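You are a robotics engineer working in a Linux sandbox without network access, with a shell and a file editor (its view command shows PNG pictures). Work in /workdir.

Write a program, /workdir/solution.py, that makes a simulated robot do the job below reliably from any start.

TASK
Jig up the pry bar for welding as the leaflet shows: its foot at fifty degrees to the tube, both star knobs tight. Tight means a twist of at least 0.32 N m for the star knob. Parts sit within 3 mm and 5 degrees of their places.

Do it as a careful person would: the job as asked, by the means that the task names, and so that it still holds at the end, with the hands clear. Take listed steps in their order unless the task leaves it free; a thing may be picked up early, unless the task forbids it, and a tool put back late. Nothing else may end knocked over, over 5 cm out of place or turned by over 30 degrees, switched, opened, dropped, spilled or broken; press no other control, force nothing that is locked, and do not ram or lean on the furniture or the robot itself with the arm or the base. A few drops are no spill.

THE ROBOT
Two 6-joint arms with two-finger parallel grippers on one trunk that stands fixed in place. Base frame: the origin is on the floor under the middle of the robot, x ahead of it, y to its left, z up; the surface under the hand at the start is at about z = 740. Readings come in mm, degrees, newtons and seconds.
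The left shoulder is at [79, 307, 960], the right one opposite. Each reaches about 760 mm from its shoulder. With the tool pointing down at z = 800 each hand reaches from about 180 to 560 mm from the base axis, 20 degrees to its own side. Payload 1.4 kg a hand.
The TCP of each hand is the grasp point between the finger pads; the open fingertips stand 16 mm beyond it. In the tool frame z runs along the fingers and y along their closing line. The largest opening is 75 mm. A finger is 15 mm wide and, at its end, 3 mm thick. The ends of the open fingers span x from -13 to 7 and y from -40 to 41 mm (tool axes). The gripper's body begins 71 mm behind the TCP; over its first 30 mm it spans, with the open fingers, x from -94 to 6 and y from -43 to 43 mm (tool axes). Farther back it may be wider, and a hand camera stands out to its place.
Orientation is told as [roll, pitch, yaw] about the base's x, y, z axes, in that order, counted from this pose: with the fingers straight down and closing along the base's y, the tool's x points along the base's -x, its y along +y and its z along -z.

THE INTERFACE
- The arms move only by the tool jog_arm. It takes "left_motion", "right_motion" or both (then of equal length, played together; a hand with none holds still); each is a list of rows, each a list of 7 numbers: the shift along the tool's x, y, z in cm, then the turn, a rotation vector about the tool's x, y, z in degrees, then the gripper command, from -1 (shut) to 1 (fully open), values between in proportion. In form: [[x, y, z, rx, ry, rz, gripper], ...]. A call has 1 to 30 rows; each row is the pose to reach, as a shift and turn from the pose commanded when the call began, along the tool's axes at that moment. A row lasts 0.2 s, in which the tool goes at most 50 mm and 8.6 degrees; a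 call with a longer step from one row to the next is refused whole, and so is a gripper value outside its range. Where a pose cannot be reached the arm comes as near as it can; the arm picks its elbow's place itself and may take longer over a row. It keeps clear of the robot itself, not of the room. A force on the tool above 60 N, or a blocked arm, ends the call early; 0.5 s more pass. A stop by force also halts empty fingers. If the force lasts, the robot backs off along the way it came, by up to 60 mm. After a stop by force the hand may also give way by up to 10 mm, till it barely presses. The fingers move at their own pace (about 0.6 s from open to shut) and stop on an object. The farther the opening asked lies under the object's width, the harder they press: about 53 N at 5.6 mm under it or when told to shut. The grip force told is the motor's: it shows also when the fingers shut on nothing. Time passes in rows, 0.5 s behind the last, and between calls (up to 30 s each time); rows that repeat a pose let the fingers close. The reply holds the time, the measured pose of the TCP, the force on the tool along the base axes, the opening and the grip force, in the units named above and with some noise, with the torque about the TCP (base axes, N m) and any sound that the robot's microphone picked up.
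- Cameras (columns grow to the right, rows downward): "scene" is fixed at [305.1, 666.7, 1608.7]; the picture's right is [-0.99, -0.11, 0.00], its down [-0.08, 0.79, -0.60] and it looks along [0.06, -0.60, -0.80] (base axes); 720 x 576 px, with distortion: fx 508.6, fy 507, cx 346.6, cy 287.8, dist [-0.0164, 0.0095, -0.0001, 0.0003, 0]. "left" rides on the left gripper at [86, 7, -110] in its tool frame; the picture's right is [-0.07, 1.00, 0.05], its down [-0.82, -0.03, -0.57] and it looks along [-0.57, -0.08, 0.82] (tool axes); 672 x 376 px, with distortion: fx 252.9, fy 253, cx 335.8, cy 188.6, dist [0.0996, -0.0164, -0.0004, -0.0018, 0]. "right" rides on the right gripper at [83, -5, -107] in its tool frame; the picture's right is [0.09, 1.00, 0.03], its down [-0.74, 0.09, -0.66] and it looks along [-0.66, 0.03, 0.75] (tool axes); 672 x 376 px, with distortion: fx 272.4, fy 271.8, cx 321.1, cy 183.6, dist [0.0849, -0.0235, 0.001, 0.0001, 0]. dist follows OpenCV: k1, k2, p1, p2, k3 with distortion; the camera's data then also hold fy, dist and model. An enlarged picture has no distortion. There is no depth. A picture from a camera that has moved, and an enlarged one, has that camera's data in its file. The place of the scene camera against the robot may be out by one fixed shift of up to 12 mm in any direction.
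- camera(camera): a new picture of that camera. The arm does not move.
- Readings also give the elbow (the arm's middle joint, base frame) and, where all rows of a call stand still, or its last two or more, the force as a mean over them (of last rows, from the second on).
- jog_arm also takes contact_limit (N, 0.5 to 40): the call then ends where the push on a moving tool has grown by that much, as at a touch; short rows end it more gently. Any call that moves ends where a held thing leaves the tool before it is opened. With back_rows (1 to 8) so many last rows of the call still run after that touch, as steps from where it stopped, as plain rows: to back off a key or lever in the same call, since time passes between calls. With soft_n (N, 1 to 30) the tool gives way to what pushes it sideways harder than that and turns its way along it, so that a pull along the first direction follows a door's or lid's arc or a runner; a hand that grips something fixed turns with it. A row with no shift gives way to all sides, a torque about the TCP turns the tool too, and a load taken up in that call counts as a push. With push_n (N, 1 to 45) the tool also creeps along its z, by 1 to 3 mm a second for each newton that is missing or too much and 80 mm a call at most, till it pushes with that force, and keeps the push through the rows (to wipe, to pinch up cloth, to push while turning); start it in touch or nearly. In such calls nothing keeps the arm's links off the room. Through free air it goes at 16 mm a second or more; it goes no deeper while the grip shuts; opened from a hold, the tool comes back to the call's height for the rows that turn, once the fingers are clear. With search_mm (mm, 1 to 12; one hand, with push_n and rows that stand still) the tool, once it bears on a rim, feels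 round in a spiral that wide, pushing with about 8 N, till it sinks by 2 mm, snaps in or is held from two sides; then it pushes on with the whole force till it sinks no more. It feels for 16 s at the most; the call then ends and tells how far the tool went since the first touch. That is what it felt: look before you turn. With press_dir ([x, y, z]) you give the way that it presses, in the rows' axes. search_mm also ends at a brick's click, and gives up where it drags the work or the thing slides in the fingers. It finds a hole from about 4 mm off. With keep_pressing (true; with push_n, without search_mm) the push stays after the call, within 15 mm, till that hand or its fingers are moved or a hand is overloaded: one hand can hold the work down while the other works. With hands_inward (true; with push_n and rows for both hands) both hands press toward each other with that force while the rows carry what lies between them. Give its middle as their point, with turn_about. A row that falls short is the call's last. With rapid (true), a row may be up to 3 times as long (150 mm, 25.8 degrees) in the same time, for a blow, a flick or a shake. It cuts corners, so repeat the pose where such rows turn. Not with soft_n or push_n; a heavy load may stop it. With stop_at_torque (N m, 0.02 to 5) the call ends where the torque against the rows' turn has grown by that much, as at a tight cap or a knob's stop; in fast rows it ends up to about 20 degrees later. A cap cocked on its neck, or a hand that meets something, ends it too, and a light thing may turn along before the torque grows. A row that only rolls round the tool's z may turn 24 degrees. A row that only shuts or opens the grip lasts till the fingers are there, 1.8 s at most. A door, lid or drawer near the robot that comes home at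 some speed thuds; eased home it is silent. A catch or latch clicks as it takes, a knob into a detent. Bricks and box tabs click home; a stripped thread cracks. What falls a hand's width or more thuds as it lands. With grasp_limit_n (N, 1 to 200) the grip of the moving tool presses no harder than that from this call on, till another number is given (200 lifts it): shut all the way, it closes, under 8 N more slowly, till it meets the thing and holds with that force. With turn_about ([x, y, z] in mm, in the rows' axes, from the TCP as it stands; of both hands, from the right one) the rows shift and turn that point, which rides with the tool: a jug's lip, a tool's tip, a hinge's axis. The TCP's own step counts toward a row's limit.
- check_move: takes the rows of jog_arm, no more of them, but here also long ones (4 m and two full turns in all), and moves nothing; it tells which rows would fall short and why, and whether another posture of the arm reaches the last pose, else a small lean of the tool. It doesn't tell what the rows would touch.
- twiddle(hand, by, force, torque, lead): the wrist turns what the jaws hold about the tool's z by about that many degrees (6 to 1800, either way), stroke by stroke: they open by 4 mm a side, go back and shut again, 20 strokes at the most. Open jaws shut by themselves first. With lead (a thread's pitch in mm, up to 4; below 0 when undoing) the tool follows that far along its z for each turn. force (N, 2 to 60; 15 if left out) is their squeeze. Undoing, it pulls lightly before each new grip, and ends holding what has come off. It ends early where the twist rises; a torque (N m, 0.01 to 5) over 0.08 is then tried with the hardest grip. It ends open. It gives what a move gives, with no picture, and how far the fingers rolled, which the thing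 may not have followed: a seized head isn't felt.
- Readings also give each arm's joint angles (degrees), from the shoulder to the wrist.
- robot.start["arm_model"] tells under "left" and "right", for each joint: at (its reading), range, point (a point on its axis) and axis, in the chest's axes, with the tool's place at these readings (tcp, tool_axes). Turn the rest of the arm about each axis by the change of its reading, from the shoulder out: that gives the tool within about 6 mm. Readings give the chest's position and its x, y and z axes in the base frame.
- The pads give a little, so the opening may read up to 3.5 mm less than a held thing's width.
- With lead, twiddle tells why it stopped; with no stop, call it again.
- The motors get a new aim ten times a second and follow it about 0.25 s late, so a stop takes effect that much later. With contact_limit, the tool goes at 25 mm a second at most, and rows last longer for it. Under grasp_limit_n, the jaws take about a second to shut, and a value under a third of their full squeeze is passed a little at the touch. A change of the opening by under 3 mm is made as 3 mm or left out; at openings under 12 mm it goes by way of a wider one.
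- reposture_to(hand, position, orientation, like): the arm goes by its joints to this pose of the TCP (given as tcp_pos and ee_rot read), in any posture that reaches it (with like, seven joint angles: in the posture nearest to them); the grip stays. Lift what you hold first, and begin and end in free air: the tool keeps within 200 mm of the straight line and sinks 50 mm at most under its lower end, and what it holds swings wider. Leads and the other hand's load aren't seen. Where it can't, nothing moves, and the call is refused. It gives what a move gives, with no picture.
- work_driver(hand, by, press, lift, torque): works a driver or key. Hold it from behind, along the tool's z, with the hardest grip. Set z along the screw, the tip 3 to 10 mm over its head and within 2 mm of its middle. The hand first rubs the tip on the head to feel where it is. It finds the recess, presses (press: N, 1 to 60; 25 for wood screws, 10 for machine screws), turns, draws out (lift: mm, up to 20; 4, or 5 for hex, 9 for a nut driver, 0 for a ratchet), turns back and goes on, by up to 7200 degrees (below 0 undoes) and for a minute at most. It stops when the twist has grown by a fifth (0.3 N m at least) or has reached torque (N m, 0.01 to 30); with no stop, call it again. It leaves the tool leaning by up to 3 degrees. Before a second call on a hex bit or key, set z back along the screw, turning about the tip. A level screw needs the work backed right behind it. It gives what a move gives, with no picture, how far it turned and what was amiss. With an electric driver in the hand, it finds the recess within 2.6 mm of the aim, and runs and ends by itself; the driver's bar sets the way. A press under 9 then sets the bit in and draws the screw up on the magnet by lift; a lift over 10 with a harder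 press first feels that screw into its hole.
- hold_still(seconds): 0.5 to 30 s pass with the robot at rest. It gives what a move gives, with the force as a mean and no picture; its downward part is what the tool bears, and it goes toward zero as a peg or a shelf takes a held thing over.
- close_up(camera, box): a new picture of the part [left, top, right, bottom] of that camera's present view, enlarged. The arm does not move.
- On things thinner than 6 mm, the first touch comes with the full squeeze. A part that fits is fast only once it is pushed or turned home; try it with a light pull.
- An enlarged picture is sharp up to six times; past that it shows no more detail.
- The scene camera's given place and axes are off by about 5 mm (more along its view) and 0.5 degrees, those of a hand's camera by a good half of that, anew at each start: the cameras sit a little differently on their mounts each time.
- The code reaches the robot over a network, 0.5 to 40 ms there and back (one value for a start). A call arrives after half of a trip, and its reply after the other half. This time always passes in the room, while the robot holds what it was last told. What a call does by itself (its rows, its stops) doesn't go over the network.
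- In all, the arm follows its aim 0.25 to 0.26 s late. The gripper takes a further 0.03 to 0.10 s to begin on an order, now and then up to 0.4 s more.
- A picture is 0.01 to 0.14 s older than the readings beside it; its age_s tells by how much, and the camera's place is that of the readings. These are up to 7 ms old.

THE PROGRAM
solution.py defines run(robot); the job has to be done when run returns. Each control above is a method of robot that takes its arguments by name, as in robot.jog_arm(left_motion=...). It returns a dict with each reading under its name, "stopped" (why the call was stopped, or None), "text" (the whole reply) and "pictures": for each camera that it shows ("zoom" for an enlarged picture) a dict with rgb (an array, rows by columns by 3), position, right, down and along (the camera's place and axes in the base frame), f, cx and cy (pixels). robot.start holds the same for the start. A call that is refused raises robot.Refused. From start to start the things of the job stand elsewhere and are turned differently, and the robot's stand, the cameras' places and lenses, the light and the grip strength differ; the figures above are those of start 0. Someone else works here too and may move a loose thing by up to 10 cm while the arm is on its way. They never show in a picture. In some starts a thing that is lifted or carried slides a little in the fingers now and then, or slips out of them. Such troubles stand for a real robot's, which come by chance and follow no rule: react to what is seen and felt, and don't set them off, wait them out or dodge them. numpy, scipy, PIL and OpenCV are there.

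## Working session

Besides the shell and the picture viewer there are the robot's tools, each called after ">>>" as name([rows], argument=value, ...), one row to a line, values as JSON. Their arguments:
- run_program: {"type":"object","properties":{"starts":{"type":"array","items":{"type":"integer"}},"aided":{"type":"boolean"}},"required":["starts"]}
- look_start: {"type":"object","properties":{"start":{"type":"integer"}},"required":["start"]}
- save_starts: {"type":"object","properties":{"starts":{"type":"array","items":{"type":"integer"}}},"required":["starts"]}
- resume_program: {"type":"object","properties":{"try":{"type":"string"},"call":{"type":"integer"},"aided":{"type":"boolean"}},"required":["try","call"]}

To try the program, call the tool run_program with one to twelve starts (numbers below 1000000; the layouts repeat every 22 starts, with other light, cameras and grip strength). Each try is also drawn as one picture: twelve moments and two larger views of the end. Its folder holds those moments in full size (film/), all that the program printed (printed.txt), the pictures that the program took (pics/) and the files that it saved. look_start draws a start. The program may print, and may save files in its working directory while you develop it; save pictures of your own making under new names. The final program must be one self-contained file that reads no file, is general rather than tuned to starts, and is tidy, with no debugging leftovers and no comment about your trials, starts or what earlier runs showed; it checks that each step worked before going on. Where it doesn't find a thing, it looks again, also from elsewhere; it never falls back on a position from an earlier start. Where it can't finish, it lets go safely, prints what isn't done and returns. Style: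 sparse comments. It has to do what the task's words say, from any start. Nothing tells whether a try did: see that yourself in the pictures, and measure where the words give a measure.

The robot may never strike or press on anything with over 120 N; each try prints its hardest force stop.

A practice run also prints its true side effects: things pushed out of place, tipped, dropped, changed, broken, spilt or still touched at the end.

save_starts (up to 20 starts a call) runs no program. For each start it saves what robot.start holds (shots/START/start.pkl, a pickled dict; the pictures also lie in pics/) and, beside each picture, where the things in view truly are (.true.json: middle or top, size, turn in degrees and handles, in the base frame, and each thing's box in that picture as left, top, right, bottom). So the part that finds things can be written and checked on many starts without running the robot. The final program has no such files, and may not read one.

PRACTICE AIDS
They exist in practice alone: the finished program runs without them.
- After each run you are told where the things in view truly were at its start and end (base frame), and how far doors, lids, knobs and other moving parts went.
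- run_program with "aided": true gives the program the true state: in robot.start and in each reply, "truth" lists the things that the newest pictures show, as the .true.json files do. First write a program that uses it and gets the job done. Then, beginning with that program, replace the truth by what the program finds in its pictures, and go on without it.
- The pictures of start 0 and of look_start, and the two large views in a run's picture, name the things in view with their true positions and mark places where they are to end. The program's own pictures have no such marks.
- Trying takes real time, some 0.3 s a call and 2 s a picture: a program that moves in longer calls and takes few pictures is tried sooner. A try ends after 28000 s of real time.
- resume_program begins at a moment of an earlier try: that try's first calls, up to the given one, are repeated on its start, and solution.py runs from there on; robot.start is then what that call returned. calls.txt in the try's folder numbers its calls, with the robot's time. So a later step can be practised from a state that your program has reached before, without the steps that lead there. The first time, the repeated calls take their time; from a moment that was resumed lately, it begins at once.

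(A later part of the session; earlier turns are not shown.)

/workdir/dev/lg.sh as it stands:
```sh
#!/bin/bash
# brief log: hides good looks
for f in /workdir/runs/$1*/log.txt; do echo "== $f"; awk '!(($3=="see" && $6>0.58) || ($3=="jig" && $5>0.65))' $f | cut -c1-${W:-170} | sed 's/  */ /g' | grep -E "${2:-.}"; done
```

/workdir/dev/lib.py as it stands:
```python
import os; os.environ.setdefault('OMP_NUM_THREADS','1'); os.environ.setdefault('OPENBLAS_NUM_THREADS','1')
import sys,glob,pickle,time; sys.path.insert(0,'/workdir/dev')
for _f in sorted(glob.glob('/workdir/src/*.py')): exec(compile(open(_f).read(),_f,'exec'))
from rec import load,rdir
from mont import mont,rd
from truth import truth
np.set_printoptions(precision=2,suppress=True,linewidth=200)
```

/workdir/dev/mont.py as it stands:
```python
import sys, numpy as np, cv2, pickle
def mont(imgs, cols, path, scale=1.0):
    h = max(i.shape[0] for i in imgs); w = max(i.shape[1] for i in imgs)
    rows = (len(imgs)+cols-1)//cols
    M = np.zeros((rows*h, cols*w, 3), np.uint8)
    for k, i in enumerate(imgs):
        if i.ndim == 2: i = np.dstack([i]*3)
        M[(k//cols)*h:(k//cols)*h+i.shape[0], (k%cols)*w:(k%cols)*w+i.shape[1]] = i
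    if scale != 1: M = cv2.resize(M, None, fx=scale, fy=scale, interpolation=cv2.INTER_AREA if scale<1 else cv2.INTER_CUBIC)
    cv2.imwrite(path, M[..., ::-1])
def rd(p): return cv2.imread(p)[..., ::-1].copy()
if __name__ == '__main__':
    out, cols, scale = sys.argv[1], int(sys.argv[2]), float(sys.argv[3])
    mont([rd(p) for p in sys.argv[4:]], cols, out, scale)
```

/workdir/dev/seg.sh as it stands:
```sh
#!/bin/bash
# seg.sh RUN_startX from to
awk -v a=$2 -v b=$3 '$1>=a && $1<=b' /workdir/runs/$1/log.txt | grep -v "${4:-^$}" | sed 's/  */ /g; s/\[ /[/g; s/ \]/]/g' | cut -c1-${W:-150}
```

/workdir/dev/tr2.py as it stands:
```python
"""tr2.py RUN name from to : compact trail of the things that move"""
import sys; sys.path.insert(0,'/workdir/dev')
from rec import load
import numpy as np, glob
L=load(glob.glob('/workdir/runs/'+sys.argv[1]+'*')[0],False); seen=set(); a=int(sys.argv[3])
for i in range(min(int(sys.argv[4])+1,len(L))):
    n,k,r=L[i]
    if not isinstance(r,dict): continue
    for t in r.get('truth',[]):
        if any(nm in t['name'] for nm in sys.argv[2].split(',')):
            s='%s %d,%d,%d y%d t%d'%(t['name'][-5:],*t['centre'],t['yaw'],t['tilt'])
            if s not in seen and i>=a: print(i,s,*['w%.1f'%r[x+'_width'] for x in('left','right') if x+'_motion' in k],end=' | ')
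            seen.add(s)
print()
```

>>> run_program(starts=[64,84,80,82,88,89,93,97,99,100,106,109], aided=true)

```text
start 64: the program ran to its end; ended at 1329 s after 1023 calls; force stops 0; side effects: none; picture: runs/039_start64/film.png
truly, at the start (base frame, mm): jig plate middle [519.0, 258.0, 775.0], turned 180.0 degrees; stop pin middle [413.0, -87.0, 761.0], turned 141.0 degrees; stop pin middle [405.0, -8.0, 756.0], turned 175.0 degrees; stop pin middle [386.0, -161.0, 756.0], turned 82.0 degrees; tube saddle middle [486.0, -58.0, 760.0], turned -151.0 degrees; clamp strap middle [650.0, -45.0, 758.0], turned -92.0 degrees; tube saddle middle [567.0, -20.0, 760.0], turned 115.0 degrees; clamp strap middle [649.0, -124.0, 770.0], turned -65.0 degrees; copper chill block middle [639.0, 14.0, 753.0], turned 72.0 degrees; angle block middle [538.0, -161.0, 759.0], turned -65.0 degrees; handle tube middle [502.0, 600.0, 768.0], turned 4.0 degrees; steel sleeve middle [520.0, 542.0, 763.0], turned 6.0 degrees; forged bar foot middle [455.0, 447.0, 768.0], turned 16.0 degrees; star knob middle [585.0, 484.0, 756.0], turned -49.0 degrees; star knob middle [635.0, 545.0, 756.0], turned 176.0 degrees; bar parts board middle [515.0, 557.0, 746.0], turned -87.0 degrees
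truly, at the end (base frame, mm): jig plate middle [519.0, 258.0, 775.0], turned 180.0 degrees; stop pin middle [366.0, 293.0, 769.0], turned -62.0 degrees; stop pin middle [433.0, 348.0, 769.0], turned -73.0 degrees; stop pin middle [701.0, 305.0, 769.0], turned 50.0 degrees; tube saddle middle [554.0, 306.0, 767.0], turned 180.0 degrees; clamp strap middle [555.0, 269.0, 778.0], turned 179.0 degrees; tube saddle middle [644.0, 305.0, 767.0], turned 180.0 degrees; clamp strap middle [644.0, 269.0, 778.0], turned 180.0 degrees; copper chill block middle [490.0, 306.0, 761.0], turned 84.0 degrees; angle block middle [401.0, 251.0, 766.0], turned -180.0 degrees; handle tube middle [544.0, 306.0, 784.0], turned 180.0 degrees; steel sleeve middle [491.0, 306.0, 791.0], turned 123.0 degrees; forged bar foot middle [385.0, 292.0, 781.0], turned -131.0 degrees; star knob middle [554.0, 264.0, 815.0], turned -66.0 degrees; star knob middle [643.0, 264.0, 814.0], turned 120.0 degrees; bar parts board middle [515.0, 557.0, 746.0], turned -87.0 degrees

start 84: the program ran to its end; ended at 1592 s after 1213 calls; force stops 0; side effects: none; picture: runs/039_start84/film.png
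truly, at the start (base frame, mm): jig plate middle [528.0, 25.0, 788.0], turned -122.0 degrees; stop pin middle [265.0, -172.0, 773.0], turned -9.0 degrees; stop pin middle [180.0, -431.0, 755.0], turned -19.0 degrees; stop pin middle [241.0, -210.0, 773.0], turned -10.0 degrees; tube saddle middle [339.0, -209.0, 772.0], turned -113.0 degrees; clamp strap middle [428.0, -318.0, 783.0], turned -117.0 degrees; tube saddle middle [424.0, -246.0, 772.0], turned -112.0 degrees; clamp strap middle [404.0, -377.0, 783.0], turned -121.0 degrees; copper chill block middle [500.0, -278.0, 765.0], turned -112.0 degrees; angle block middle [294.0, -321.0, 770.0], turned -113.0 degrees; handle tube middle [724.0, 375.0, 779.0], turned 171.0 degrees; steel sleeve middle [675.0, 258.0, 774.0], turned -171.0 degrees; forged bar foot middle [537.0, 306.0, 779.0], turned 63.0 degrees; star knob middle [708.0, 314.0, 767.0], turned -4.0 degrees; star knob middle [801.0, 253.0, 767.0], turned -131.0 degrees; jig parts board middle [356.0, -289.0, 772.0], turned -113.0 degrees
truly, at the end (base frame, mm): jig plate middle [528.0, 25.0, 788.0], turned -122.0 degrees; stop pin middle [414.0, -93.0, 781.0], turned 96.0 degrees; stop pin middle [585.0, 213.0, 781.0], turned -102.0 degrees; stop pin middle [402.0, -3.0, 781.0], turned 133.0 degrees; tube saddle middle [554.0, 162.0, 780.0], turned -121.0 degrees; clamp strap middle [538.0, 62.0, 791.0], turned -121.0 degrees; tube saddle middle [505.0, 82.0, 780.0], turned -121.0 degrees; clamp strap middle [587.0, 141.0, 791.0], turned -122.0 degrees; angle block middle [472.0, -85.0, 779.0], turned -121.0 degrees; handle tube middle [500.0, 73.0, 797.0], turned -121.0 degrees; steel sleeve middle [471.0, 26.0, 805.0], turned -157.0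 degrees; forged bar foot middle [424.0, -76.0, 794.0], turned -71.0 degrees; star knob middle [591.0, 139.0, 829.0], turned 178.0 degrees; star knob middle [542.0, 59.0, 829.0], turned 59.0 degrees; jig parts board middle [356.0, -289.0, 772.0], turned -113.0 degrees; stamping jig base middle [555.0, -458.0, 777.0], turned -136.0 degrees

start 80: the program ran to its end; ended at 1351 s after 1085 calls; force stops 0; side effects: none; picture: runs/039_start80/film.png
truly, at the start (base frame, mm): jig plate middle [515.0, 20.0, 773.0], turned -103.0 degrees; stop pin middle [605.0, -400.0, 742.0], turned -104.0 degrees; stop pin middle [477.0, -196.0, 742.0], turned 172.0 degrees; stop pin middle [320.0, -415.0, 754.0], turned 98.0 degrees; tube saddle middle [448.0, -468.0, 746.0], turned -86.0 degrees; clamp strap middle [498.0, -339.0, 768.0], turned -103.0 degrees; tube saddle middle [484.0, -272.0, 757.0], turned 77.0 degrees; clamp strap middle [484.0, -399.0, 768.0], turned -103.0 degrees; copper chill block middle [558.0, -289.0, 751.0], turned -147.0 degrees; angle block middle [378.0, -362.0, 756.0], turned -103.0 degrees; handle tube middle [593.0, 406.0, 767.0], turned -168.0 degrees; steel sleeve middle [591.0, 348.0, 761.0], turned -128.0 degrees; forged bar foot middle [498.0, 328.0, 766.0], turned 169.0 degrees; star knob middle [652.0, 312.0, 755.0], turned 109.0 degrees; star knob middle [711.0, 252.0, 755.0], turned 61.0 degrees; jig parts board middle [428.0, -323.0, 758.0], turned -103.0 degrees
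truly, at the end (base frame, mm): jig plate middle [515.0, 20.0, 773.0], turned -103.0 degrees; stop pin middle [452.0, -117.0, 766.0], turned 116.0 degrees; stop pin middle [509.0, 199.0, 766.0], turned 178.0 degrees; stop pin middle [414.0, -43.0, 766.0], turned -35.0 degrees; tube saddle middle [497.0, 146.0, 765.0], turned 78.0 degrees; clamp strap middle [531.0, 138.0, 775.0], turned -103.0 degrees; tube saddle middle [478.0, 62.0, 765.0], turned 77.0 degrees; clamp strap middle [512.0, 55.0, 775.0], turned -103.0 degrees; copper chill block middle [464.0, 2.0, 759.0], turned -151.0 degrees; angle block middle [499.0, -92.0, 764.0], turned -102.0 degrees; handle tube middle [476.0, 52.0, 781.0], turned -102.0 degrees; steel sleeve middle [464.0, 2.0, 788.0], turned -173.0 degrees; forged bar foot middle [455.0, -99.0, 778.0], turned -52.0 degrees; star knob middle [536.0, 137.0, 810.0], turned 128.0 degrees; star knob middle [517.0, 54.0, 810.0], turned -82.0 degrees; jig parts board middle [428.0, -323.0, 758.0], turned -103.0 degrees

start 82: the program ran to its end; ended at 1445 s after 1059 calls; force stops 0; side effects: none; picture: runs/039_start82/film.png
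truly, at the start (base frame, mm): jig plate middle [535.0, 84.0, 782.0], turned -103.0 degrees; stop pin middle [289.0, -321.0, 762.0], turned 178.0 degrees; stop pin middle [352.0, -125.0, 762.0], turned -11.0 degrees; stop pin middle [301.0, -254.0, 762.0], turned -162.0 degrees; tube saddle middle [316.0, -179.0, 760.0], turned -163.0 degrees; clamp strap middle [472.0, -193.0, 777.0], turned -13.0 degrees; tube saddle middle [402.0, -208.0, 766.0], turned 167.0 degrees; clamp strap middle [535.0, -208.0, 777.0], turned -13.0 degrees; copper chill block middle [420.0, -130.0, 759.0], turned 49.0 degrees; angle block middle [496.0, -319.0, 765.0], turned -13.0 degrees; handle tube middle [611.0, 494.0, 775.0], turned 160.0 degrees; steel sleeve middle [654.0, 434.0, 769.0], turned 18.0 degrees; forged bar foot middle [483.0, 399.0, 774.0], turned 60.0 degrees; star knob middle [613.0, 375.0, 763.0], turned -137.0 degrees; star knob middle [686.0, 344.0, 763.0], turned 7.0 degrees; jig parts board middle [455.0, -267.0, 766.0], turned -13.0 degrees
truly, at the end (base frame, mm): jig plate middle [535.0, 84.0, 782.0], turned -103.0 degrees; stop pin middle [428.0, 19.0, 775.0], turned 96.0 degrees; stop pin middle [529.0, 272.0, 775.0], turned 50.0 degrees; stop pin middle [467.0, -59.0, 775.0], turned -105.0 degrees; tube saddle middle [516.0, 216.0, 774.0], turned -103.0 degrees; clamp strap middle [552.0, 208.0, 785.0], turned -103.0 degrees; tube saddle middle [496.0, 129.0, 774.0], turned 77.0 degrees; clamp strap middle [531.0, 120.0, 785.0], turned -103.0 degrees; copper chill block middle [481.0, 65.0, 767.0], turned -163.0 degrees; angle block middle [517.0, -34.0, 773.0], turned -103.0 degrees; handle tube middle [494.0, 118.0, 791.0], turned -103.0 degrees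; steel sleeve middle [482.0, 65.0, 798.0], turned -31.0 degrees; forged bar foot middle [472.0, -41.0, 788.0], turned -52.0 degrees; star knob middle [557.0, 207.0, 821.0], turned -43.0 degrees; star knob middle [537.0, 119.0, 821.0], turned 112.0 degrees; jig parts board middle [455.0, -267.0, 766.0], turned -13.0 degrees

start 88: the program ran to its end; ended at 1249 s after 989 calls; force stops 0; side effects: none; picture: runs/039_start88/film.png
truly, at the start (base frame, mm): jig plate middle [490.0, 9.0, 779.0], turned 76.0 degrees; stop pin middle [278.0, -227.0, 766.0], turned 38.0 degrees; stop pin middle [255.0, -164.0, 761.0], turned 89.0 degrees; stop pin middle [352.0, -348.0, 766.0], turned -168.0 degrees; tube saddle middle [215.0, -203.0, 759.0], turned -105.0 degrees; clamp strap middle [459.0, -308.0, 775.0], turned -95.0 degrees; tube saddle middle [436.0, -245.0, 764.0], turned 85.0 degrees; clamp strap middle [454.0, -368.0, 775.0], turned -95.0 degrees; copper chill block middle [511.0, -251.0, 758.0], turned -118.0 degrees; angle block middle [190.0, -393.0, 759.0], turned -63.0 degrees; handle tube middle [562.0, 425.0, 775.0], turned 173.0 degrees; steel sleeve middle [521.0, 291.0, 769.0], turned -20.0 degrees; forged bar foot middle [483.0, 381.0, 773.0], turned 160.0 degrees; star knob middle [568.0, 313.0, 763.0], turned 143.0 degrees; star knob middle [658.0, 273.0, 763.0], turned -41.0 degrees; jig parts board middle [389.0, -301.0, 765.0], turned -95.0 degrees
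truly, at the end (base frame, mm): jig plate middle [490.0, 9.0, 779.0], turned 76.0 degrees; stop pin middle [591.0, 69.0, 773.0], turned 73.0 degrees; stop pin middle [556.0, 142.0, 773.0], turned 172.0 degrees; stop pin middle [492.0, -168.0, 773.0], turned 89.0 degrees; tube saddle middle [526.0, -34.0, 772.0], turned -105.0 degrees; clamp strap middle [472.0, -107.0, 782.0], turned 76.0 degrees; tube saddle middle [505.0, -115.0, 772.0], turned 75.0 degrees; clamp strap middle [492.0, -25.0, 782.0], turned 76.0 degrees; copper chill block middle [541.0, 25.0, 766.0], turned -98.0 degrees; angle block middle [509.0, 119.0, 771.0], turned 76.0 degrees; handle tube middle [528.0, -24.0, 788.0], turned 76.0 degrees; steel sleeve middle [540.0, 25.0, 794.0], turned -3.0 degrees; forged bar foot middle [551.0, 125.0, 785.0], turned 126.0 degrees; star knob middle [487.0, -24.0, 816.0], turned 86.0 degrees; star knob middle [467.0, -106.0, 816.0], turned 82.0 degrees; jig parts board middle [389.0, -301.0, 765.0], turned -95.0 degrees

start 89: the simulator could not run this start; take another

start 93: the program ran to its end; ended at 1115 s after 1004 calls; force stops 0; side effects: none; picture: runs/039_start93/film.png
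truly, at the start (base frame, mm): jig plate middle [506.0, 42.0, 786.0], turned 179.0 degrees; stop pin middle [316.0, -214.0, 768.0], turned -76.0 degrees; stop pin middle [377.0, -114.0, 768.0], turned -148.0 degrees; stop pin middle [571.0, -143.0, 768.0], turned 37.0 degrees; tube saddle middle [308.0, -322.0, 766.0], turned 80.0 degrees; clamp strap middle [569.0, -284.0, 782.0], turned -99.0 degrees; tube saddle middle [551.0, -220.0, 771.0], turned 81.0 degrees; clamp strap middle [559.0, -344.0, 782.0], turned -99.0 degrees; copper chill block middle [625.0, -232.0, 765.0], turned 72.0 degrees; angle block middle [454.0, -314.0, 770.0], turned -101.0 degrees; handle tube middle [588.0, 469.0, 780.0], turned -179.0 degrees; steel sleeve middle [577.0, 327.0, 775.0], turned 143.0 degrees; forged bar foot middle [484.0, 373.0, 779.0], turned 126.0 degrees; star knob middle [611.0, 347.0, 769.0], turned -65.0 degrees; star knob middle [684.0, 292.0, 769.0], turned -26.0 degrees; bar parts board middle [583.0, 393.0, 759.0], turned -105.0 degrees
truly, at the end (base frame, mm): jig plate middle [506.0, 42.0, 786.0], turned 179.0 degrees; stop pin middle [363.0, 76.0, 780.0], turned -162.0 degrees; stop pin middle [426.0, 126.0, 780.0], turned 39.0 degrees; stop pin middle [676.0, 84.0, 780.0], turned 48.0 degrees; tube saddle middle [623.0, 85.0, 779.0], turned 179.0 degrees; clamp strap middle [622.0, 51.0, 789.0], turned 180.0 degrees; tube saddle middle [539.0, 86.0, 779.0], turned -180.0 degrees; clamp strap middle [539.0, 52.0, 789.0], turned 179.0 degrees; copper chill block middle [479.0, 87.0, 773.0], turned 30.0 degrees; angle block middle [396.0, 36.0, 778.0], turned 179.0 degrees; handle tube middle [529.0, 86.0, 795.0], turned 180.0 degrees; steel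 sleeve middle [479.0, 86.0, 801.0], turned -109.0 degrees; forged bar foot middle [381.0, 76.0, 792.0], turned -130.0 degrees; star knob middle [539.0, 47.0, 831.0], turned -91.0 degrees; star knob middle [684.0, 51.0, 781.0], turned -168.0 degrees; jig parts board middle [500.0, -273.0, 772.0], turned -99.0 degrees

start 97: the program ran to its end; ended at 703 s after 577 calls; force stops 1, the hardest at 76 N; side effects: jig block is still touched; picture: runs/039_start97/film.png
truly, at the start (base frame, mm): jig plate middle [517.0, 119.0, 771.0], turned -89.0 degrees; stop pin middle [424.0, -126.0, 752.0], turned 26.0 degrees; stop pin middle [483.0, -119.0, 752.0], turned 115.0 degrees; stop pin middle [524.0, -125.0, 752.0], turned -140.0 degrees; tube saddle middle [469.0, -192.0, 755.0], turned 95.0 degrees; clamp strap middle [608.0, -282.0, 752.0], turned -27.0 degrees; tube saddle middle [556.0, -185.0, 755.0], turned -79.0 degrees; clamp strap middle [565.0, -324.0, 767.0], turned -176.0 degrees; copper chill block middle [632.0, -178.0, 749.0], turned -72.0 degrees; angle block middle [345.0, -311.0, 746.0], turned 98.0 degrees; handle tube middle [518.0, 531.0, 765.0], turned 167.0 degrees; steel sleeve middle [582.0, 395.0, 759.0], turned 96.0 degrees; forged bar foot middle [429.0, 397.0, 764.0], turned -3.0 degrees; star knob middle [564.0, 431.0, 753.0], turned 37.0 degrees; star knob middle [648.0, 435.0, 753.0], turned -87.0 degrees; bar parts board middle [522.0, 452.0, 743.0], turned -98.0 degrees
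truly, at the end (base frame, mm): jig plate middle [517.0, 119.0, 771.0], turned -89.0 degrees; stop pin middle [487.0, -31.0, 765.0], turned -119.0 degrees; stop pin middle [467.0, 294.0, 765.0], turned -155.0 degrees; stop pin middle [433.0, 32.0, 765.0], turned -107.0 degrees; tube saddle middle [468.0, 239.0, 763.0], turned 91.0 degrees; clamp strap middle [609.0, -282.0, 752.0], turned -27.0 degrees; tube saddle middle [470.0, 152.0, 763.0], turned -89.0 degrees; clamp strap middle [565.0, -324.0, 767.0], turned -176.0 degrees; copper chill block middle [471.0, 89.0, 757.0], turned -73.0 degrees; angle block middle [411.0, -113.0, 911.0], turned -139.0 degrees; handle tube middle [518.0, 531.0, 765.0], turned 167.0 degrees; steel sleeve middle [582.0, 395.0, 759.0], turned 96.0 degrees; forged bar foot middle [429.0, 397.0, 764.0], turned -3.0 degrees; star knob middle [564.0, 431.0, 753.0], turned 37.0 degrees; star knob middle [648.0, 435.0, 753.0], turned -87.0 degrees; jig parts board middle [518.0, -251.0, 756.0], turned -85.0 degrees

start 99: the program ran to its end; ended at 1829 s after 1616 calls; force stops 0; side effects: none; picture: runs/039_start99/film.png
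truly, at the start (base frame, mm): jig plate middle [466.0, 38.0, 781.0], turned 94.0 degrees; stop pin middle [257.0, -133.0, 761.0], turned -6.0 degrees; stop pin middle [566.0, -403.0, 748.0], turned -113.0 degrees; stop pin middle [251.0, -260.0, 779.0], turned -88.0 degrees; tube saddle middle [229.0, -353.0, 758.0], turned 105.0 degrees; clamp strap middle [530.0, -320.0, 754.0], turned -114.0 degrees; tube saddle middle [476.0, -236.0, 764.0], turned 66.0 degrees; clamp strap middle [451.0, -367.0, 775.0], turned -114.0 degrees; copper chill block middle [549.0, -268.0, 758.0], turned 50.0 degrees; angle block middle [314.0, -396.0, 759.0], turned -2.0 degrees; handle tube middle [510.0, 422.0, 773.0], turned 1.0 degrees; steel sleeve middle [536.0, 353.0, 768.0], turned 162.0 degrees; forged bar foot middle [373.0, 316.0, 773.0], turned 137.0 degrees; star knob middle [570.0, 322.0, 761.0], turned -107.0 degrees; star knob middle [628.0, 321.0, 761.0], turned -1.0 degrees; bar parts board middle [519.0, 368.0, 751.0], turned -99.0 degrees
truly, at the end (base frame, mm): jig plate middle [466.0, 38.0, 781.0], turned 94.0 degrees; stop pin middle [549.0, 132.0, 774.0], turned -21.0 degrees; stop pin middle [489.0, 195.0, 774.0], turned 88.0 degrees; stop pin middle [527.0, -141.0, 776.0], turned 60.0 degrees; tube saddle middle [516.0, 7.0, 773.0], turned 95.0 degrees; clamp strap middle [486.0, -85.0, 785.0], turned 94.0 degrees; tube saddle middle [523.0, -83.0, 774.0], turned 95.0 degrees; clamp strap middle [480.0, 4.0, 784.0], turned 94.0 degrees; copper chill block middle [512.0, 71.0, 767.0], turned 19.0 degrees; angle block middle [448.0, 156.0, 772.0], turned 95.0 degrees; handle tube middle [515.0, 19.0, 790.0], turned 95.0 degrees; steel sleeve middle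 [510.0, 72.0, 797.0], turned -166.0 degrees; forged bar foot middle [491.0, 177.0, 787.0], turned 145.0 degrees; star knob middle [475.0, 4.0, 821.0], turned 15.0 degrees; star knob middle [482.0, -86.0, 821.0], turned -109.0 degrees; jig parts board middle [409.0, -277.0, 765.0], turned -114.0 degrees

start 100: the program ran to its end; ended at 1301 s after 966 calls; force stops 0; side effects: none; picture: runs/039_start100/film.png
truly, at the start (base frame, mm): jig plate middle [403.0, 225.0, 780.0], turned -89.0 degrees; stop pin middle [286.0, -116.0, 761.0], turned 56.0 degrees; stop pin middle [342.0, -221.0, 761.0], turned 180.0 degrees; stop pin middle [594.0, -162.0, 761.0], turned 97.0 degrees; tube saddle middle [288.0, -236.0, 759.0], turned 179.0 degrees; clamp strap middle [270.0, 537.0, 775.0], turned 97.0 degrees; tube saddle middle [307.0, 477.0, 765.0], turned 5.0 degrees; clamp strap middle [263.0, 600.0, 775.0], turned 97.0 degrees; copper chill block middle [229.0, 468.0, 758.0], turned 140.0 degrees; angle block middle [378.0, 600.0, 764.0], turned 97.0 degrees; handle tube middle [512.0, -114.0, 774.0], turned 94.0 degrees; steel sleeve middle [396.0, -197.0, 768.0], turned 28.0 degrees; forged bar foot middle [394.0, -66.0, 773.0], turned 9.0 degrees; star knob middle [445.0, -199.0, 762.0], turned 76.0 degrees; star knob middle [448.0, -255.0, 762.0], turned 159.0 degrees; jig parts board middle [343.0, 545.0, 765.0], turned 97.0 degrees
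truly, at the end (base frame, mm): jig plate middle [403.0, 225.0, 780.0], turned -89.0 degrees; stop pin middle [354.0, 403.0, 774.0], turned 148.0 degrees; stop pin middle [318.0, 139.0, 774.0], turned -76.0 degrees; stop pin middle [373.0, 74.0, 774.0], turned 157.0 degrees; tube saddle middle [356.0, 259.0, 773.0], turned -89.0 degrees; clamp strap middle [392.0, 259.0, 783.0], turned -89.0 degrees; tube saddle middle [355.0, 346.0, 772.0], turned 91.0 degrees; clamp strap middle [391.0, 347.0, 783.0], turned -89.0 degrees; copper chill block middle [357.0, 195.0, 766.0], turned 35.0 degrees; angle block middle [414.0, 109.0, 772.0], turned -89.0 degrees; handle tube middle [357.0, 248.0, 789.0], turned -89.0 degrees; steel sleeve middle [357.0, 196.0, 796.0], turned 25.0 degrees; forged bar foot middle [373.0, 93.0, 786.0], turned -39.0 degrees; star knob middle [396.0, 347.0, 819.0], turned 64.0 degrees; star knob middle [397.0, 259.0, 819.0], turned 165.0 degrees; jig parts board middle [343.0, 545.0, 765.0], turned 97.0 degrees

start 106: the program ran to its end; ended at 1549 s after 1154 calls; force stops 0; side effects: none; picture: runs/039_start106/film.png
truly, at the start (base frame, mm): jig plate middle [530.0, 31.0, 788.0], turned -123.0 degrees; stop pin middle [249.0, -155.0, 774.0], turned 170.0 degrees; stop pin middle [175.0, -445.0, 755.0], turned -18.0 degrees; stop pin middle [250.0, -207.0, 773.0], turned 154.0 degrees; tube saddle middle [336.0, -217.0, 772.0], turned -113.0 degrees; clamp strap middle [428.0, -320.0, 783.0], turned -121.0 degrees; tube saddle middle [422.0, -250.0, 772.0], turned -112.0 degrees; clamp strap middle [406.0, -380.0, 783.0], turned -126.0 degrees; copper chill block middle [499.0, -282.0, 765.0], turned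 -112.0 degrees; angle block middle [293.0, -329.0, 770.0], turned -112.0 degrees; handle tube middle [724.0, 376.0, 779.0], turned 171.0 degrees; steel sleeve middle [675.0, 258.0, 774.0], turned -171.0 degrees; forged bar foot middle [536.0, 306.0, 779.0], turned 63.0 degrees; star knob middle [708.0, 314.0, 767.0], turned -4.0 degrees; star knob middle [800.0, 253.0, 767.0], turned -131.0 degrees; jig parts board middle [354.0, -296.0, 772.0], turned -112.0 degrees
truly, at the end (base frame, mm): jig plate middle [531.0, 31.0, 788.0], turned -123.0 degrees; stop pin middle [404.0, 5.0, 781.0], turned -174.0 degrees; stop pin middle [591.0, 217.0, 781.0], turned -99.0 degrees; stop pin middle [414.0, -85.0, 781.0], turned -48.0 degrees; tube saddle middle [508.0, 88.0, 780.0], turned -123.0 degrees; clamp strap middle [591.0, 146.0, 791.0], turned -123.0 degrees; tube saddle middle [559.0, 167.0, 780.0], turned -123.0 degrees; clamp strap middle [541.0, 67.0, 791.0], turned -122.0 degrees; copper chill block middle [472.0, 32.0, 773.0], turned -61.0 degrees; angle block middle [472.0, -78.0, 779.0], turned -122.0 degrees; handle tube middle [503.0, 79.0, 797.0], turned -123.0 degrees; steel sleeve middle [473.0, 33.0, 805.0], turned -153.0 degrees; forged bar foot middle [425.0, -69.0, 794.0], turned -73.0 degrees; star knob middle [595.0, 143.0, 829.0], turned -110.0 degrees; star knob middle [545.0, 65.0, 829.0], turned 57.0 degrees; jig parts board middle [354.0, -296.0, 772.0], turned -112.0 degrees

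start 109: the program ran to its end; ended at 1152 s after 870 calls; force stops 0; side effects: none; picture: runs/039_start109/film.png
truly, at the start (base frame, mm): jig plate middle [393.0, 225.0, 773.0], turned -82.0 degrees; stop pin middle [458.0, 17.0, 742.0], turned -167.0 degrees; stop pin middle [281.0, -177.0, 754.0], turned 151.0 degrees; stop pin middle [403.0, -4.0, 754.0], turned 11.0 degrees; tube saddle middle [405.0, -57.0, 758.0], turned 102.0 degrees; clamp strap middle [531.0, -94.0, 768.0], turned -78.0 degrees; tube saddle middle [490.0, -39.0, 758.0], turned 102.0 degrees; clamp strap middle [559.0, -186.0, 747.0], turned -32.0 degrees; copper chill block middle [565.0, -23.0, 752.0], turned 58.0 degrees; angle block middle [431.0, -166.0, 757.0], turned -78.0 degrees; handle tube middle [357.0, 638.0, 766.0], turned -1.0 degrees; steel sleeve middle [312.0, 557.0, 761.0], turned -147.0 degrees; forged bar foot middle [240.0, 506.0, 766.0], turned 155.0 degrees; star knob middle [398.0, 510.0, 755.0], turned -126.0 degrees; star knob middle [441.0, 579.0, 755.0], turned -86.0 degrees; jig parts board middle [461.0, -109.0, 758.0], turned -78.0 degrees
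truly, at the end (base frame, mm): jig plate middle [393.0, 225.0, 773.0], turned -82.0 degrees; stop pin middle [381.0, 74.0, 767.0], turned -5.0 degrees; stop pin middle [319.0, 130.0, 767.0], turned -146.0 degrees; stop pin middle [323.0, 393.0, 767.0], turned -20.0 degrees; tube saddle middle [331.0, 338.0, 765.0], turned 98.0 degrees; clamp strap middle [378.0, 257.0, 776.0], turned -82.0 degrees; tube saddle middle [343.0, 253.0, 765.0], turned 98.0 degrees; clamp strap middle [365.0, 343.0, 776.0], turned -82.0 degrees; copper chill block middle [351.0, 190.0, 759.0], turned 84.0 degrees; angle block middle [417.0, 114.0, 764.0], turned -82.0 degrees; handle tube middle [344.0, 242.0, 782.0], turned -82.0 degrees; steel sleeve middle [351.0, 192.0, 788.0], turned 57.0 degrees; forged bar foot middle [379.0, 92.0, 779.0], turned -32.0 degrees; star knob middle [382.0, 258.0, 811.0], turned 75.0 degrees; star knob middle [370.0, 343.0, 811.0], turned 160.0 degrees
```

```bash
cd /workdir; W=130 dev/lg.sh 039 '[A-Z]{3}|>|File|Error' | grep -v "TIGHT\|torque grew\|BLOCKED\|NOJIG\|STOCK.*\[\]\|LOOKED.*\[\]\|MOVED 0" | grep -v "stops so far: 1, the hardest at 76 N$" | cut -c1-140 | head -120; cd dev; python3 score.py 039 | cut -c1-220
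```

```text
== /workdir/runs/039_start100/log.txt
 471 559 MISFIT sleeve 5.3 mm 2.5 deg [ 0. -1.1 5.3] E[ 0.2 -1.9 5.3] t3/0
 679 770 TROUBLE the knob is not where it was
 691 789 TROUBLE the knob is not where it was
 966 1301 END cpu 171 mem 372 14 2
== /workdir/runs/039_start106/log.txt
 259 318 TROUBLE the pin is not where it was
 889 999 TROUBLE no knob can be brought to its place
 890 999 DRAG left knob [800. 258. 765.]
 911 1048 TROUBLE no knob can be brought to its place
 945 1085 MISFIT knob 2.8 mm 0.3 deg [-0.2 -1.5 2.3] E[ 0.3 -2. 1.3] t0/0
1154 1549 END cpu 155 mem 273 14 2
== /workdir/runs/039_start109/log.txt
 870 1152 END cpu 134 mem 289 14 2
== /workdir/runs/039_start64/log.txt
1023 1328 END cpu 128 mem 297 14 2
== /workdir/runs/039_start80/log.txt
 500 550 > l left hand out of reach, approached as far as the arm can: row 1 (row 1: joint 6 at its end (1 is at the should
 501 550 TROUBLE the left arm was stopped: out of reach
 544 587 MISFIT sleeve 2.8 mm 0.7 deg [ 0.4 -0.2 -2.8] E[-0.3 0.1 -2.3] t1/0
 571 622 > l stopped in row 4 (left hand): the held thing left the tool; the commanded pose is now the measured one
 572 623 TROUBLE the foot is not where it was
1085 1350 END cpu 144 mem 275 14 2
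== /workdir/runs/039_start82/log.txt
 430 530 LOOKED [504. 94. 721.] 145 missing ['tube']
 430 530 TROUBLE no tube can be brought to its place
 481 649 TROUBLE no tube is to be seen
 577 746 > l stopped in row 5 (left hand): the held thing left the tool; the commanded pose is now the measured one
 578 747 TROUBLE the foot is not where it was
1059 1445 END cpu 214 mem 327 14 2
== /workdir/runs/039_start84/log.txt
 160 267 > l stopped in row 3 (left hand): the held thing left the tool; the commanded pose is now the measured one
 161 268 TROUBLE the saddle is not where it was
 192 322 > l stopped in row 3 (left hand): the held thing left the tool; the commanded pose is now the measured one
 193 323 TROUBLE the saddle is not where it was
 949 1067 TROUBLE no knob can be brought to its place
 950 1067 DRAG left knob [813. 251. 767.]
 971 1114 TROUBLE no knob can be brought to its place
1213 1592 END cpu 169 mem 337 14 2
== /workdir/runs/039_start88/log.txt
 489 532 MISFIT sleeve 4.3 mm 4.2 deg [-2.4 0.6 4.2] E[-2.4 0.5 5.1] t4/0
 989 1248 END cpu 140 mem 290 14 2
== /workdir/runs/039_start93/log.txt
 895 922 TROUBLE the knob is not where it was
 907 942 TROUBLE the knob is not where it was
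 943 1012 TROUBLE no knob can be brought to its place
 944 1012 DRAG left knob [680. 33. 772.]
 944 1012 TROUBLE the knob is out of reach
 987 1068 TROUBLE no knob can be brought to its place
1003 1114 TROUBLE no knob can be brought to its place
1004 1114 DRAG left knob [680. 34. 772.]
1004 1114 TROUBLE the knob is out of reach
1004 1114 CRASH DEV LIMIT
1004 1114 END cpu 155 mem 300 13 0
== /workdir/runs/039_start97/log.txt
 286 381 > r stopped in row 3 (right hand): the held thing left the tool; the commanded pose is now the measured one
 287 382 TROUBLE the pin is not where it was
 341 453 > r stopped in row 2 (right hand): the arm was blocked (hand on something outside); the commanded pose is now the 
 363 474 > r stopped in row 1 (right hand): the force on the tool passed its limit at 76 N (the readings are from after the
 367 475 TROUBLE the pin is not where it was
 379 493 MISFIT pin 32.8 mm 0.5 deg [ 20. -22.8 12.4] E[ 0.1 -0.1 0. ] t1/0
 379 493 TROUBLE the pin sits 32.8 mm and 0.5 degrees off
 529 649 TROUBLE something keeps the fingers from the block
 545 668 TROUBLE something keeps the fingers from the block
 560 684 TROUBLE something keeps the fingers from the block
 560 684 PUT ASIDE
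 560 684 TROUBLE there is no place to lay the block down
 577 703 TROUBLE something keeps the fingers from the block
 577 703 PUT ASIDE
 577 703 TROUBLE there is no place to lay the block down
 577 703 PUT ASIDE
 577 703 TROUBLE there is no place to lay the block down
 577 703 PUT ASIDE
 577 703 TROUBLE there is no place to lay the block down
 577 703 CRASH DEV LIMIT
 577 703 END cpu 116 mem 376 6 0
== /workdir/runs/039_start99/log.txt
 702 731 TROUBLE the foot does not go into its place
 844 845 TROUBLE the foot does not go into its place
 997 973 TROUBLE the foot does not go into its place
 997 973 PUT ASIDE
1008 986 MISFIT tube 11.8 mm 0.1 deg [11.8 -0.1 0. ] E[-1.4 -0.7 -0.6] t0/0
1017 1001 MISFIT tube 6.3 mm 1.1 deg [ 6.3 0.7 -0.2] E[-6.9 0.2 -0.8] t1/0
1030 1022 MISFIT sleeve 5.5 mm 3.4 deg [13.5 1.2 -0.7] E[-0.2 -0.3 -1.3] t3/3
1095 1072 MISFIT tube 2.7 mm 0.5 deg [ 2.1 -0.3 1.6] E[ 2. -0.8 1. ] t0/0
1112 1095 TROUBLE the sleeve lies otherwise than it seemed
1220 1178 PLATE MOVED 1.1 mm 0.21 deg
1616 1828 END cpu 200 mem 332 14 2
39_100 14 max 1.2 tilt 0 tu -0.2,0.6,-0.2/0 sl -0.7,-0.2,-0.0/0 fo -0.2,1.1,-0.2/0 st 0.4/0 0.3/0 kz 0.2 0.2
39_106 14 max 1.7 tilt 0 tu -0.8,0.6,-0.4/0 sl -1.7,0.3,0.3/0 fo 0.5,0.4,-0.2/0 st 0.1/0 0.8/1 kz 0.1 0.1
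39_109 14 max 1.6 tilt 0 tu -0.3,0.2,0.3/0 sl -1.5,0.2,-0.5/0 fo 0.2,1.0,0.2/0 st 0.4/0 0.8/0 kz 0.1 0.1
039_64 14 max 1.3 tilt 0 tu -0.8,-0.0,-0.3/0 sl -1.2,0.3,-0.2/0 fo 0.3,1.3,-0.2/-1 st 1.0/-1 0.8/0 kz 0.6 -0.4
039_80 14 max 1.0 tilt 0 tu -0.2,0.2,-0.1/1 sl -0.0,-0.5,0.3/0 fo -0.8,0.2,-0.1/1 st 0.3/0 0.7/0 kz 0.0 0.0
039_82 14 max 1.1 tilt 0 tu -0.4,0.6,0.3/0 sl 0.2,0.9,0.3/0 fo 0.6,0.9,0.4/1 st 0.5/0 1.0/0 kz -0.0 -0.0
039_84 13 max 1.6 tilt 0 tu -0.9,0.6,-0.4/1 sl -1.5,0.6,0.3/0 fo -0.4,-0.3,-0.2/1 st 0.5/1 0.8/0 kz 0.1 0.1
039_88 14 max 1.0 tilt 0 tu -0.6,0.1,0.3/0 sl -0.6,0.4,-0.3/0 fo 0.3,1.0,0.2/0 st 0.5/0 0.2/0 kz -0.2 -0.2
039_99 13 max 2.1 tilt 0 tu 1.1,0.8,-0.5/1 sl 0.5,2.0,-0.5/0 fo -0.3,-0.6,-0.3/1 st 0.9/0 0.5/0 kz 0.2 0.2
```

```bash
cd /workdir && dev/seg.sh 039_start93 855 950 | cut -c1-170 | head -50; python3 dev/tr2.py 039_start93 'knob' 855 950 | cut -c1-1500
```

```text
 858 894 see knob l 0.57 [0.6 0.] d [0.4 1.1 -0.7] [0.1 0.2 -0.2] sc 0.0 L E[-0.2 -0. 0.3] t0/0
 861 895 see knob l 0.59 [0.6 0.] d [-1.2 -1. 0.4] [-0.2 -0. 0.4] sc 0.0 L E[-0.7 1.4 0.8] t1/0
 864 899 grasped 34.4 of 33.1 [0.6 -0.2 -0.9]
 867 900 see knob l 0.66 [0.7 0.] d [-0.5 0.2 -1.] [0.5 -0.1 -0.6] sc 0.0 L E[0.2 -1.1 2.6] t0/1
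 867 900 seat knob left lean 45
 869 903 jig l 0.68 417 [1.4 2.9 1.2] [0. 0.9 0.2]
 871 903 see knob l 0.74 [0.8 0.] d [0.2 0. -0.1] [-0.2 0. -0.] sc 0.0 S E[2.1 -0.3 0.6] t1/0
 873 905 jig l 0.72 502 [1.4 0.1 -0.1] [-0.1 0.1 0.2]
 875 905 see knob l 0.70 [0.7 0.] d [-0. -0.1 -0.5] [-0.4 0.1 -0.4] sc 0.0 S E[3.5 -0.1 0.6] t0/1
 877 906 jig l 0.71 493 [-0.3 0.1 -0.1] [-0.1 -0. -0.1]
 879 908 jig l 0.67 475 [-0.1 -0.3 0.8] [-0.1 -0.1 -0.]
 881 909 jig l 0.67 474 [0.1 0. -0.1] [0. -0. 0.]
 883 910 jig l 0.67 476 [-0. -0.3 0.] [-0. 0. -0.1]
 885 911 jig l 0.69 481 [0.3 -0.6 -0.3] [0.1 -0. -0.]
 885 911 aimed [0.6 -0.3 11.3] [-0.1 0.1 0.2] E[3.3 0.1 -0.3] t0/1
 890 920 lowered 8.4/2.5 5.5/3.1 5.0/6.0 5.0/8.9 1.6/5.4 [3.7 -7.8 1.7] [9.8, -4.7, -1.2]
 893 922 jig l 0.72 568 [-3.8 -3.5 0.5] [0.2 -0. -0.4]
 895 922 TROUBLE the knob is not where it was
 900 933 jig l 0.69 1386 [0.3 2.2 -0.4] [-0.8 0.1 -0.1]
 903 940 jig l 0.78 1903 [-1.8 -3. -1.] [0.8 0.1 -0.3]
 906 942 jig l 0.74 2246 [-0.6 -1.9 -0.3] [0.2 0.2 -0.4]
 907 942 TROUBLE the knob is not where it was
 927 982 LOOKED [625. 26. 830.] 110 missing []
 943 1012 LOOKED [680. 34. 772.] 80 missing []
 943 1012 TROUBLE no knob can be brought to its place
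 944 1012 DRAG left knob [680. 33. 772.]
 944 1012 TROUBLE the knob is out of reach
864  knob 685,291,769 y-26 t0 w34.4 | 865  knob 684,291,786 y-26 t1 w34.4 | 868  knob 622,43,857 y-17 t0 w34.4 | 872  knob 625,46,844 y-16 t1 w34.4 | 876  knob 625,45,841 y-16 t1 w34.4 | 878  knob 624,46,838 y-16 t1 w34.4 | 880  knob 624,47,838 y-16 t1 w34.4 | 884  knob 626,46,841 y-16 t1 w34.4 | 886  knob 625,46,838 y-16 t1 w34.4 | 887  knob 625,46,835 y-16 t1 w34.4 | 888  knob 628,45,835 y-16 t0 w34.4 | 889  knob 631,43,835 y-16 t1 w34.4 | 890  knob 634,44,830 y-17 t1 w34.4 | 891  knob 684,51,781 y-168 t180 w44.4 | 
```

```bash
cd /workdir && dev/seg.sh 039_start100 655 700 | cut -c1-170 | head -30; python3 dev/tr2.py 039_start100 'knob' 655 700 | cut -c1-1200; ls runs/039_start93/o | grep lost;  ls runs/039_start100/o | grep lost
```

```text
 656 748 jig r 0.72 1211 [0.2 0.3 0.9] [-0. -0.1 -0.1]
 658 748 see knob r 0.74 [0.8 0.] d [0.2 -0.2 -0.7] [-1.2 2.1 -0.8] sc 0.0 S E[3.1 -0.9 0.9] t2/2
 660 750 jig r 0.73 1206 [-1.6 1. -0.5] [-0. -0.2 0.]
 662 750 see knob r 0.74 [0.8 0.] d [0. 0.4 -0.8] [-0.6 0. -0.6] sc 0.0 S E[3.4 -2. 0.8] t1/1
 664 751 jig r 0.72 1172 [-0.2 0.9 0.1] [0.1 0.1 0.1]
 666 753 jig r 0.72 1166 [-1. -0.9 -1.4] [-0.2 0.1 0.]
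 668 754 jig r 0.73 1187 [0. 0.1 -0.] [0. 0. 0.]
 668 754 aimed [-0.2 -0. 12.] [0.3 0.4 -0.] E[2.8 -1.8 0.6] t1/1
 674 767 lowered 10.0/1.9 7.1/2.5 6.3/5.2 6.1/8.5 2.7/5.0 0.8/3.1 [-4.5 -4.9 0.8] [-2.7, 0.4, -0.9]
 677 770 jig r 0.74 1334 [-0. -0.5 0.8] [0. 0. 0.]
 679 770 TROUBLE the knob is not where it was
 684 779 jig l 0.72 1509 [-1.2 1.7 -2.1] [-0.6 0. 0.2]
 687 783 jig l 0.69 964 [-1.4 1.6 -0.4] [-0.3 -0.4 -0.4]
 690 789 jig l 0.69 1640 [-1. -0.2 0.5] [-0.3 -0.1 -0.1]
 691 789 TROUBLE the knob is not where it was
655  knob 398,262,836 y48 t2 w35.9 | 659  knob 400,262,839 y48 t1 w35.9 | 661  knob 400,262,840 y48 t1 | 663  knob 401,263,842 y46 t1 w35.9 | 664  knob 401,264,842 y46 t1 | 665  knob 400,263,840 y46 t1 w35.9 | 667  knob 400,263,837 y46 t1 w35.9 | 669  knob 400,265,835 y46 t0 w35.9 | 670  knob 400,265,832 y46 t0 w35.9 | 671  knob 401,267,832 y46 t1 w35.9 | 672  knob 402,267,832 y46 t2 w35.9 | 673  knob 404,270,827 y45 t2 w35.9 | 674  knob 396,272,825 y46 t1 w35.9 | 675  knob 427,291,783 y-173 t90 w45.9 | 676  knob 448,293,783 y-173 t90 w45.9 | 
0895_lost.jpg
0907_lost.jpg
0679_lost.jpg
0691_lost.jpg
```

```bash
cd /workdir && sed -n 1,58p dev/trace.py | cut -c1-240; sed -n '/^def part_shapes/,/^def /p' src/b_shapes.py | grep -n -i "knob\|star"
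```

```text
"""Dev-only tracing: exec'd after the sources."""
import io
LOG=None; SHOTS=[]; ROBOT=None; JOB=None; LAST={}
def say(*a): print('%4d %4d'%(ROBOT.n,LAST.get('t',0)),*a,file=LOG)
def wrapm(cls,name,before=None,after=None):
    f=getattr(cls,name)
    @functools.wraps(f)
    def g(*a,**k):
        if before: before(*a,**k)
        r=f(*a,**k)
        if after: after(r,*a,**k)
        return r
    setattr(cls,name,g)
def _draw(im,v,shape,T,col):
    i,_=shape.visible(apply(inv(T),v.eye)); s=shape
    a=v.project(apply(T,s.points[i]-s.tangents[i]*s.lengths[i,None]*.25)); b=v.project(apply(T,s.points[i]+s.tangents[i]*s.lengths[i,None]*.25))
    for p,q in zip(a,b):
        if max(np.abs(p).max(),np.abs(q).max())<3000: cv2.line(im,tuple(int(x*16) for x in p),tuple(int(x*16) for x in q),col,1,cv2.LINE_AA,4)
def shot(tag,fit,things):
    os.makedirs('o',exist_ok=True); ims=[]
    for v,sh in zip(fit.views,fit.shifts):
        im=v.rgb.copy()
        for t,T in things:
            if t.kind=='plate':
                for p in v.project(apply(T,MARK_POINTS*t.scale)):
                    if np.abs(p).max()<3000: cv2.circle(im,tuple(int(x*16) for x in p),10,(0,255,0),-1,cv2.LINE_AA,4)
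            else: _draw(im,v,t.shape,shifted(T,sh),(255,0,255))
        im=cv2.resize(im,(672 if v.arm else 470,376),interpolation=cv2.INTER_AREA)
        ims.append(im)
    if ims:
        im=np.hstack(ims); cv2.putText(im,'%d %s %.2f'%(ROBOT.n,tag,fit.support),(4,22),0,.8,(255,255,0),2); cv2.imwrite('o/%04d_%s.jpg'%(ROBOT.n,tag),im[...,::-1])
NAMES={'stop pin':'pin','tube saddle':'saddle','clamp strap':'strap','copper chill block':'chill','angle block':'block','handle tube':'tube','steel sleeve':'sleeve','forged bar foot':'foot','star knob':'knob','jig plate':'plate'}
def mid(p,T=None): return apply(p.T if T is None else T,(p.shape.corners.min(0)+p.shape.corners.max(0))/2)
def start_truth(): return [dict(t,kind=NAMES.get(t['name'])) for t in ROBOT.start.get('truth',[])]
def tie_truth(job):
    """the similarity that takes true places into the program's frame"""
    R=job.room; T=start_truth(); pl=[t for t in T if t['kind']=='plate']
    if not pl or hasattr(job,'tie'): return
    s=pl[0]['size'][0]/400; o=np.r_[pl[0]['centre'][:2],pl[0]['foot_top_z'][0]+PLATE_TOP*s]; O=R.plate.T[:3,3].copy(); k=R.plate.scale/s; d=[]
    for p in R.parts:
        c=[np.array(t['centre'])-o for t in T if t['kind']==p.kind]
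        if c: c=min(c,key=lambda c:norm(c-mid(p)+O)); d.append(wrap(heading(mid(p)-O)-heading(c)))
    job.tie=(o,O,k*rot(np.median(d)*Z)); say('tie scale %.3f yaw %.1f'%(k,np.median(d)),(O-o).round())
def true_of(part):
    if not hasattr(JOB,'tie') or not hasattr(ROBOT,'start') or not isinstance(vars(ROBOT).get('last'),dict): return None
    o,O,M=JOB.tie; c=[dict(t,c=O+M@(t['centre']-o)) for t in ROBOT.last.get('truth',[]) if NAMES.get(t['name'])==part.kind]
    return min(c,key=lambda t:norm(t['c']-mid(part))) if c else None
def err(part,T=None):
    t=true_of(part); T=part.T if T is None else T
    return '' if t is None else 'E%s t%d/%d'%(((mid(part,T)-t['c'])@(JOB.room.plate.T[:3,:3] if part.kind!='foot' else T[:3,:3])).round(1),round(angle_between(T[:3,2],Z)),t['tilt'])
def extra(r): return [l[:110] for l in r['text'].split('\n') if not l.startswith(('stops so far','left_','right_','chest','time','left joints','right joints'))]
class _P(pickle.Pickler):
    def persistent_id(s,o):
        if o is ROBOT: return 'robot'
        if isinstance(o,type) and globals().get(o.__name__) is o and o.__module__==Job.__module__: return o.__name__
class _U(pickle.Unpickler):
    def persistent_load(s,p): return ROBOT if p=='robot' else globals()[p]
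def checkpoint(*a,**k):
11:    star = [apply(spin(a), prism(np.vstack([lobe, -lobe]), 8, 20.75)) for a in (0, 60, 120)]
25:        "knob": Shape(star, [prism(circle(9.65, 24), 0, 8)], bore(4.35, 0, 20.75), scale, smooth=0.3),
```

```bash
cd /workdir && python3 dev/mont.py /tmp/m.png 1 0.8 runs/039_start93/o/0875_knob.jpg runs/039_start100/o/0662_knob.jpg && echo ok
```

```text
ok
```

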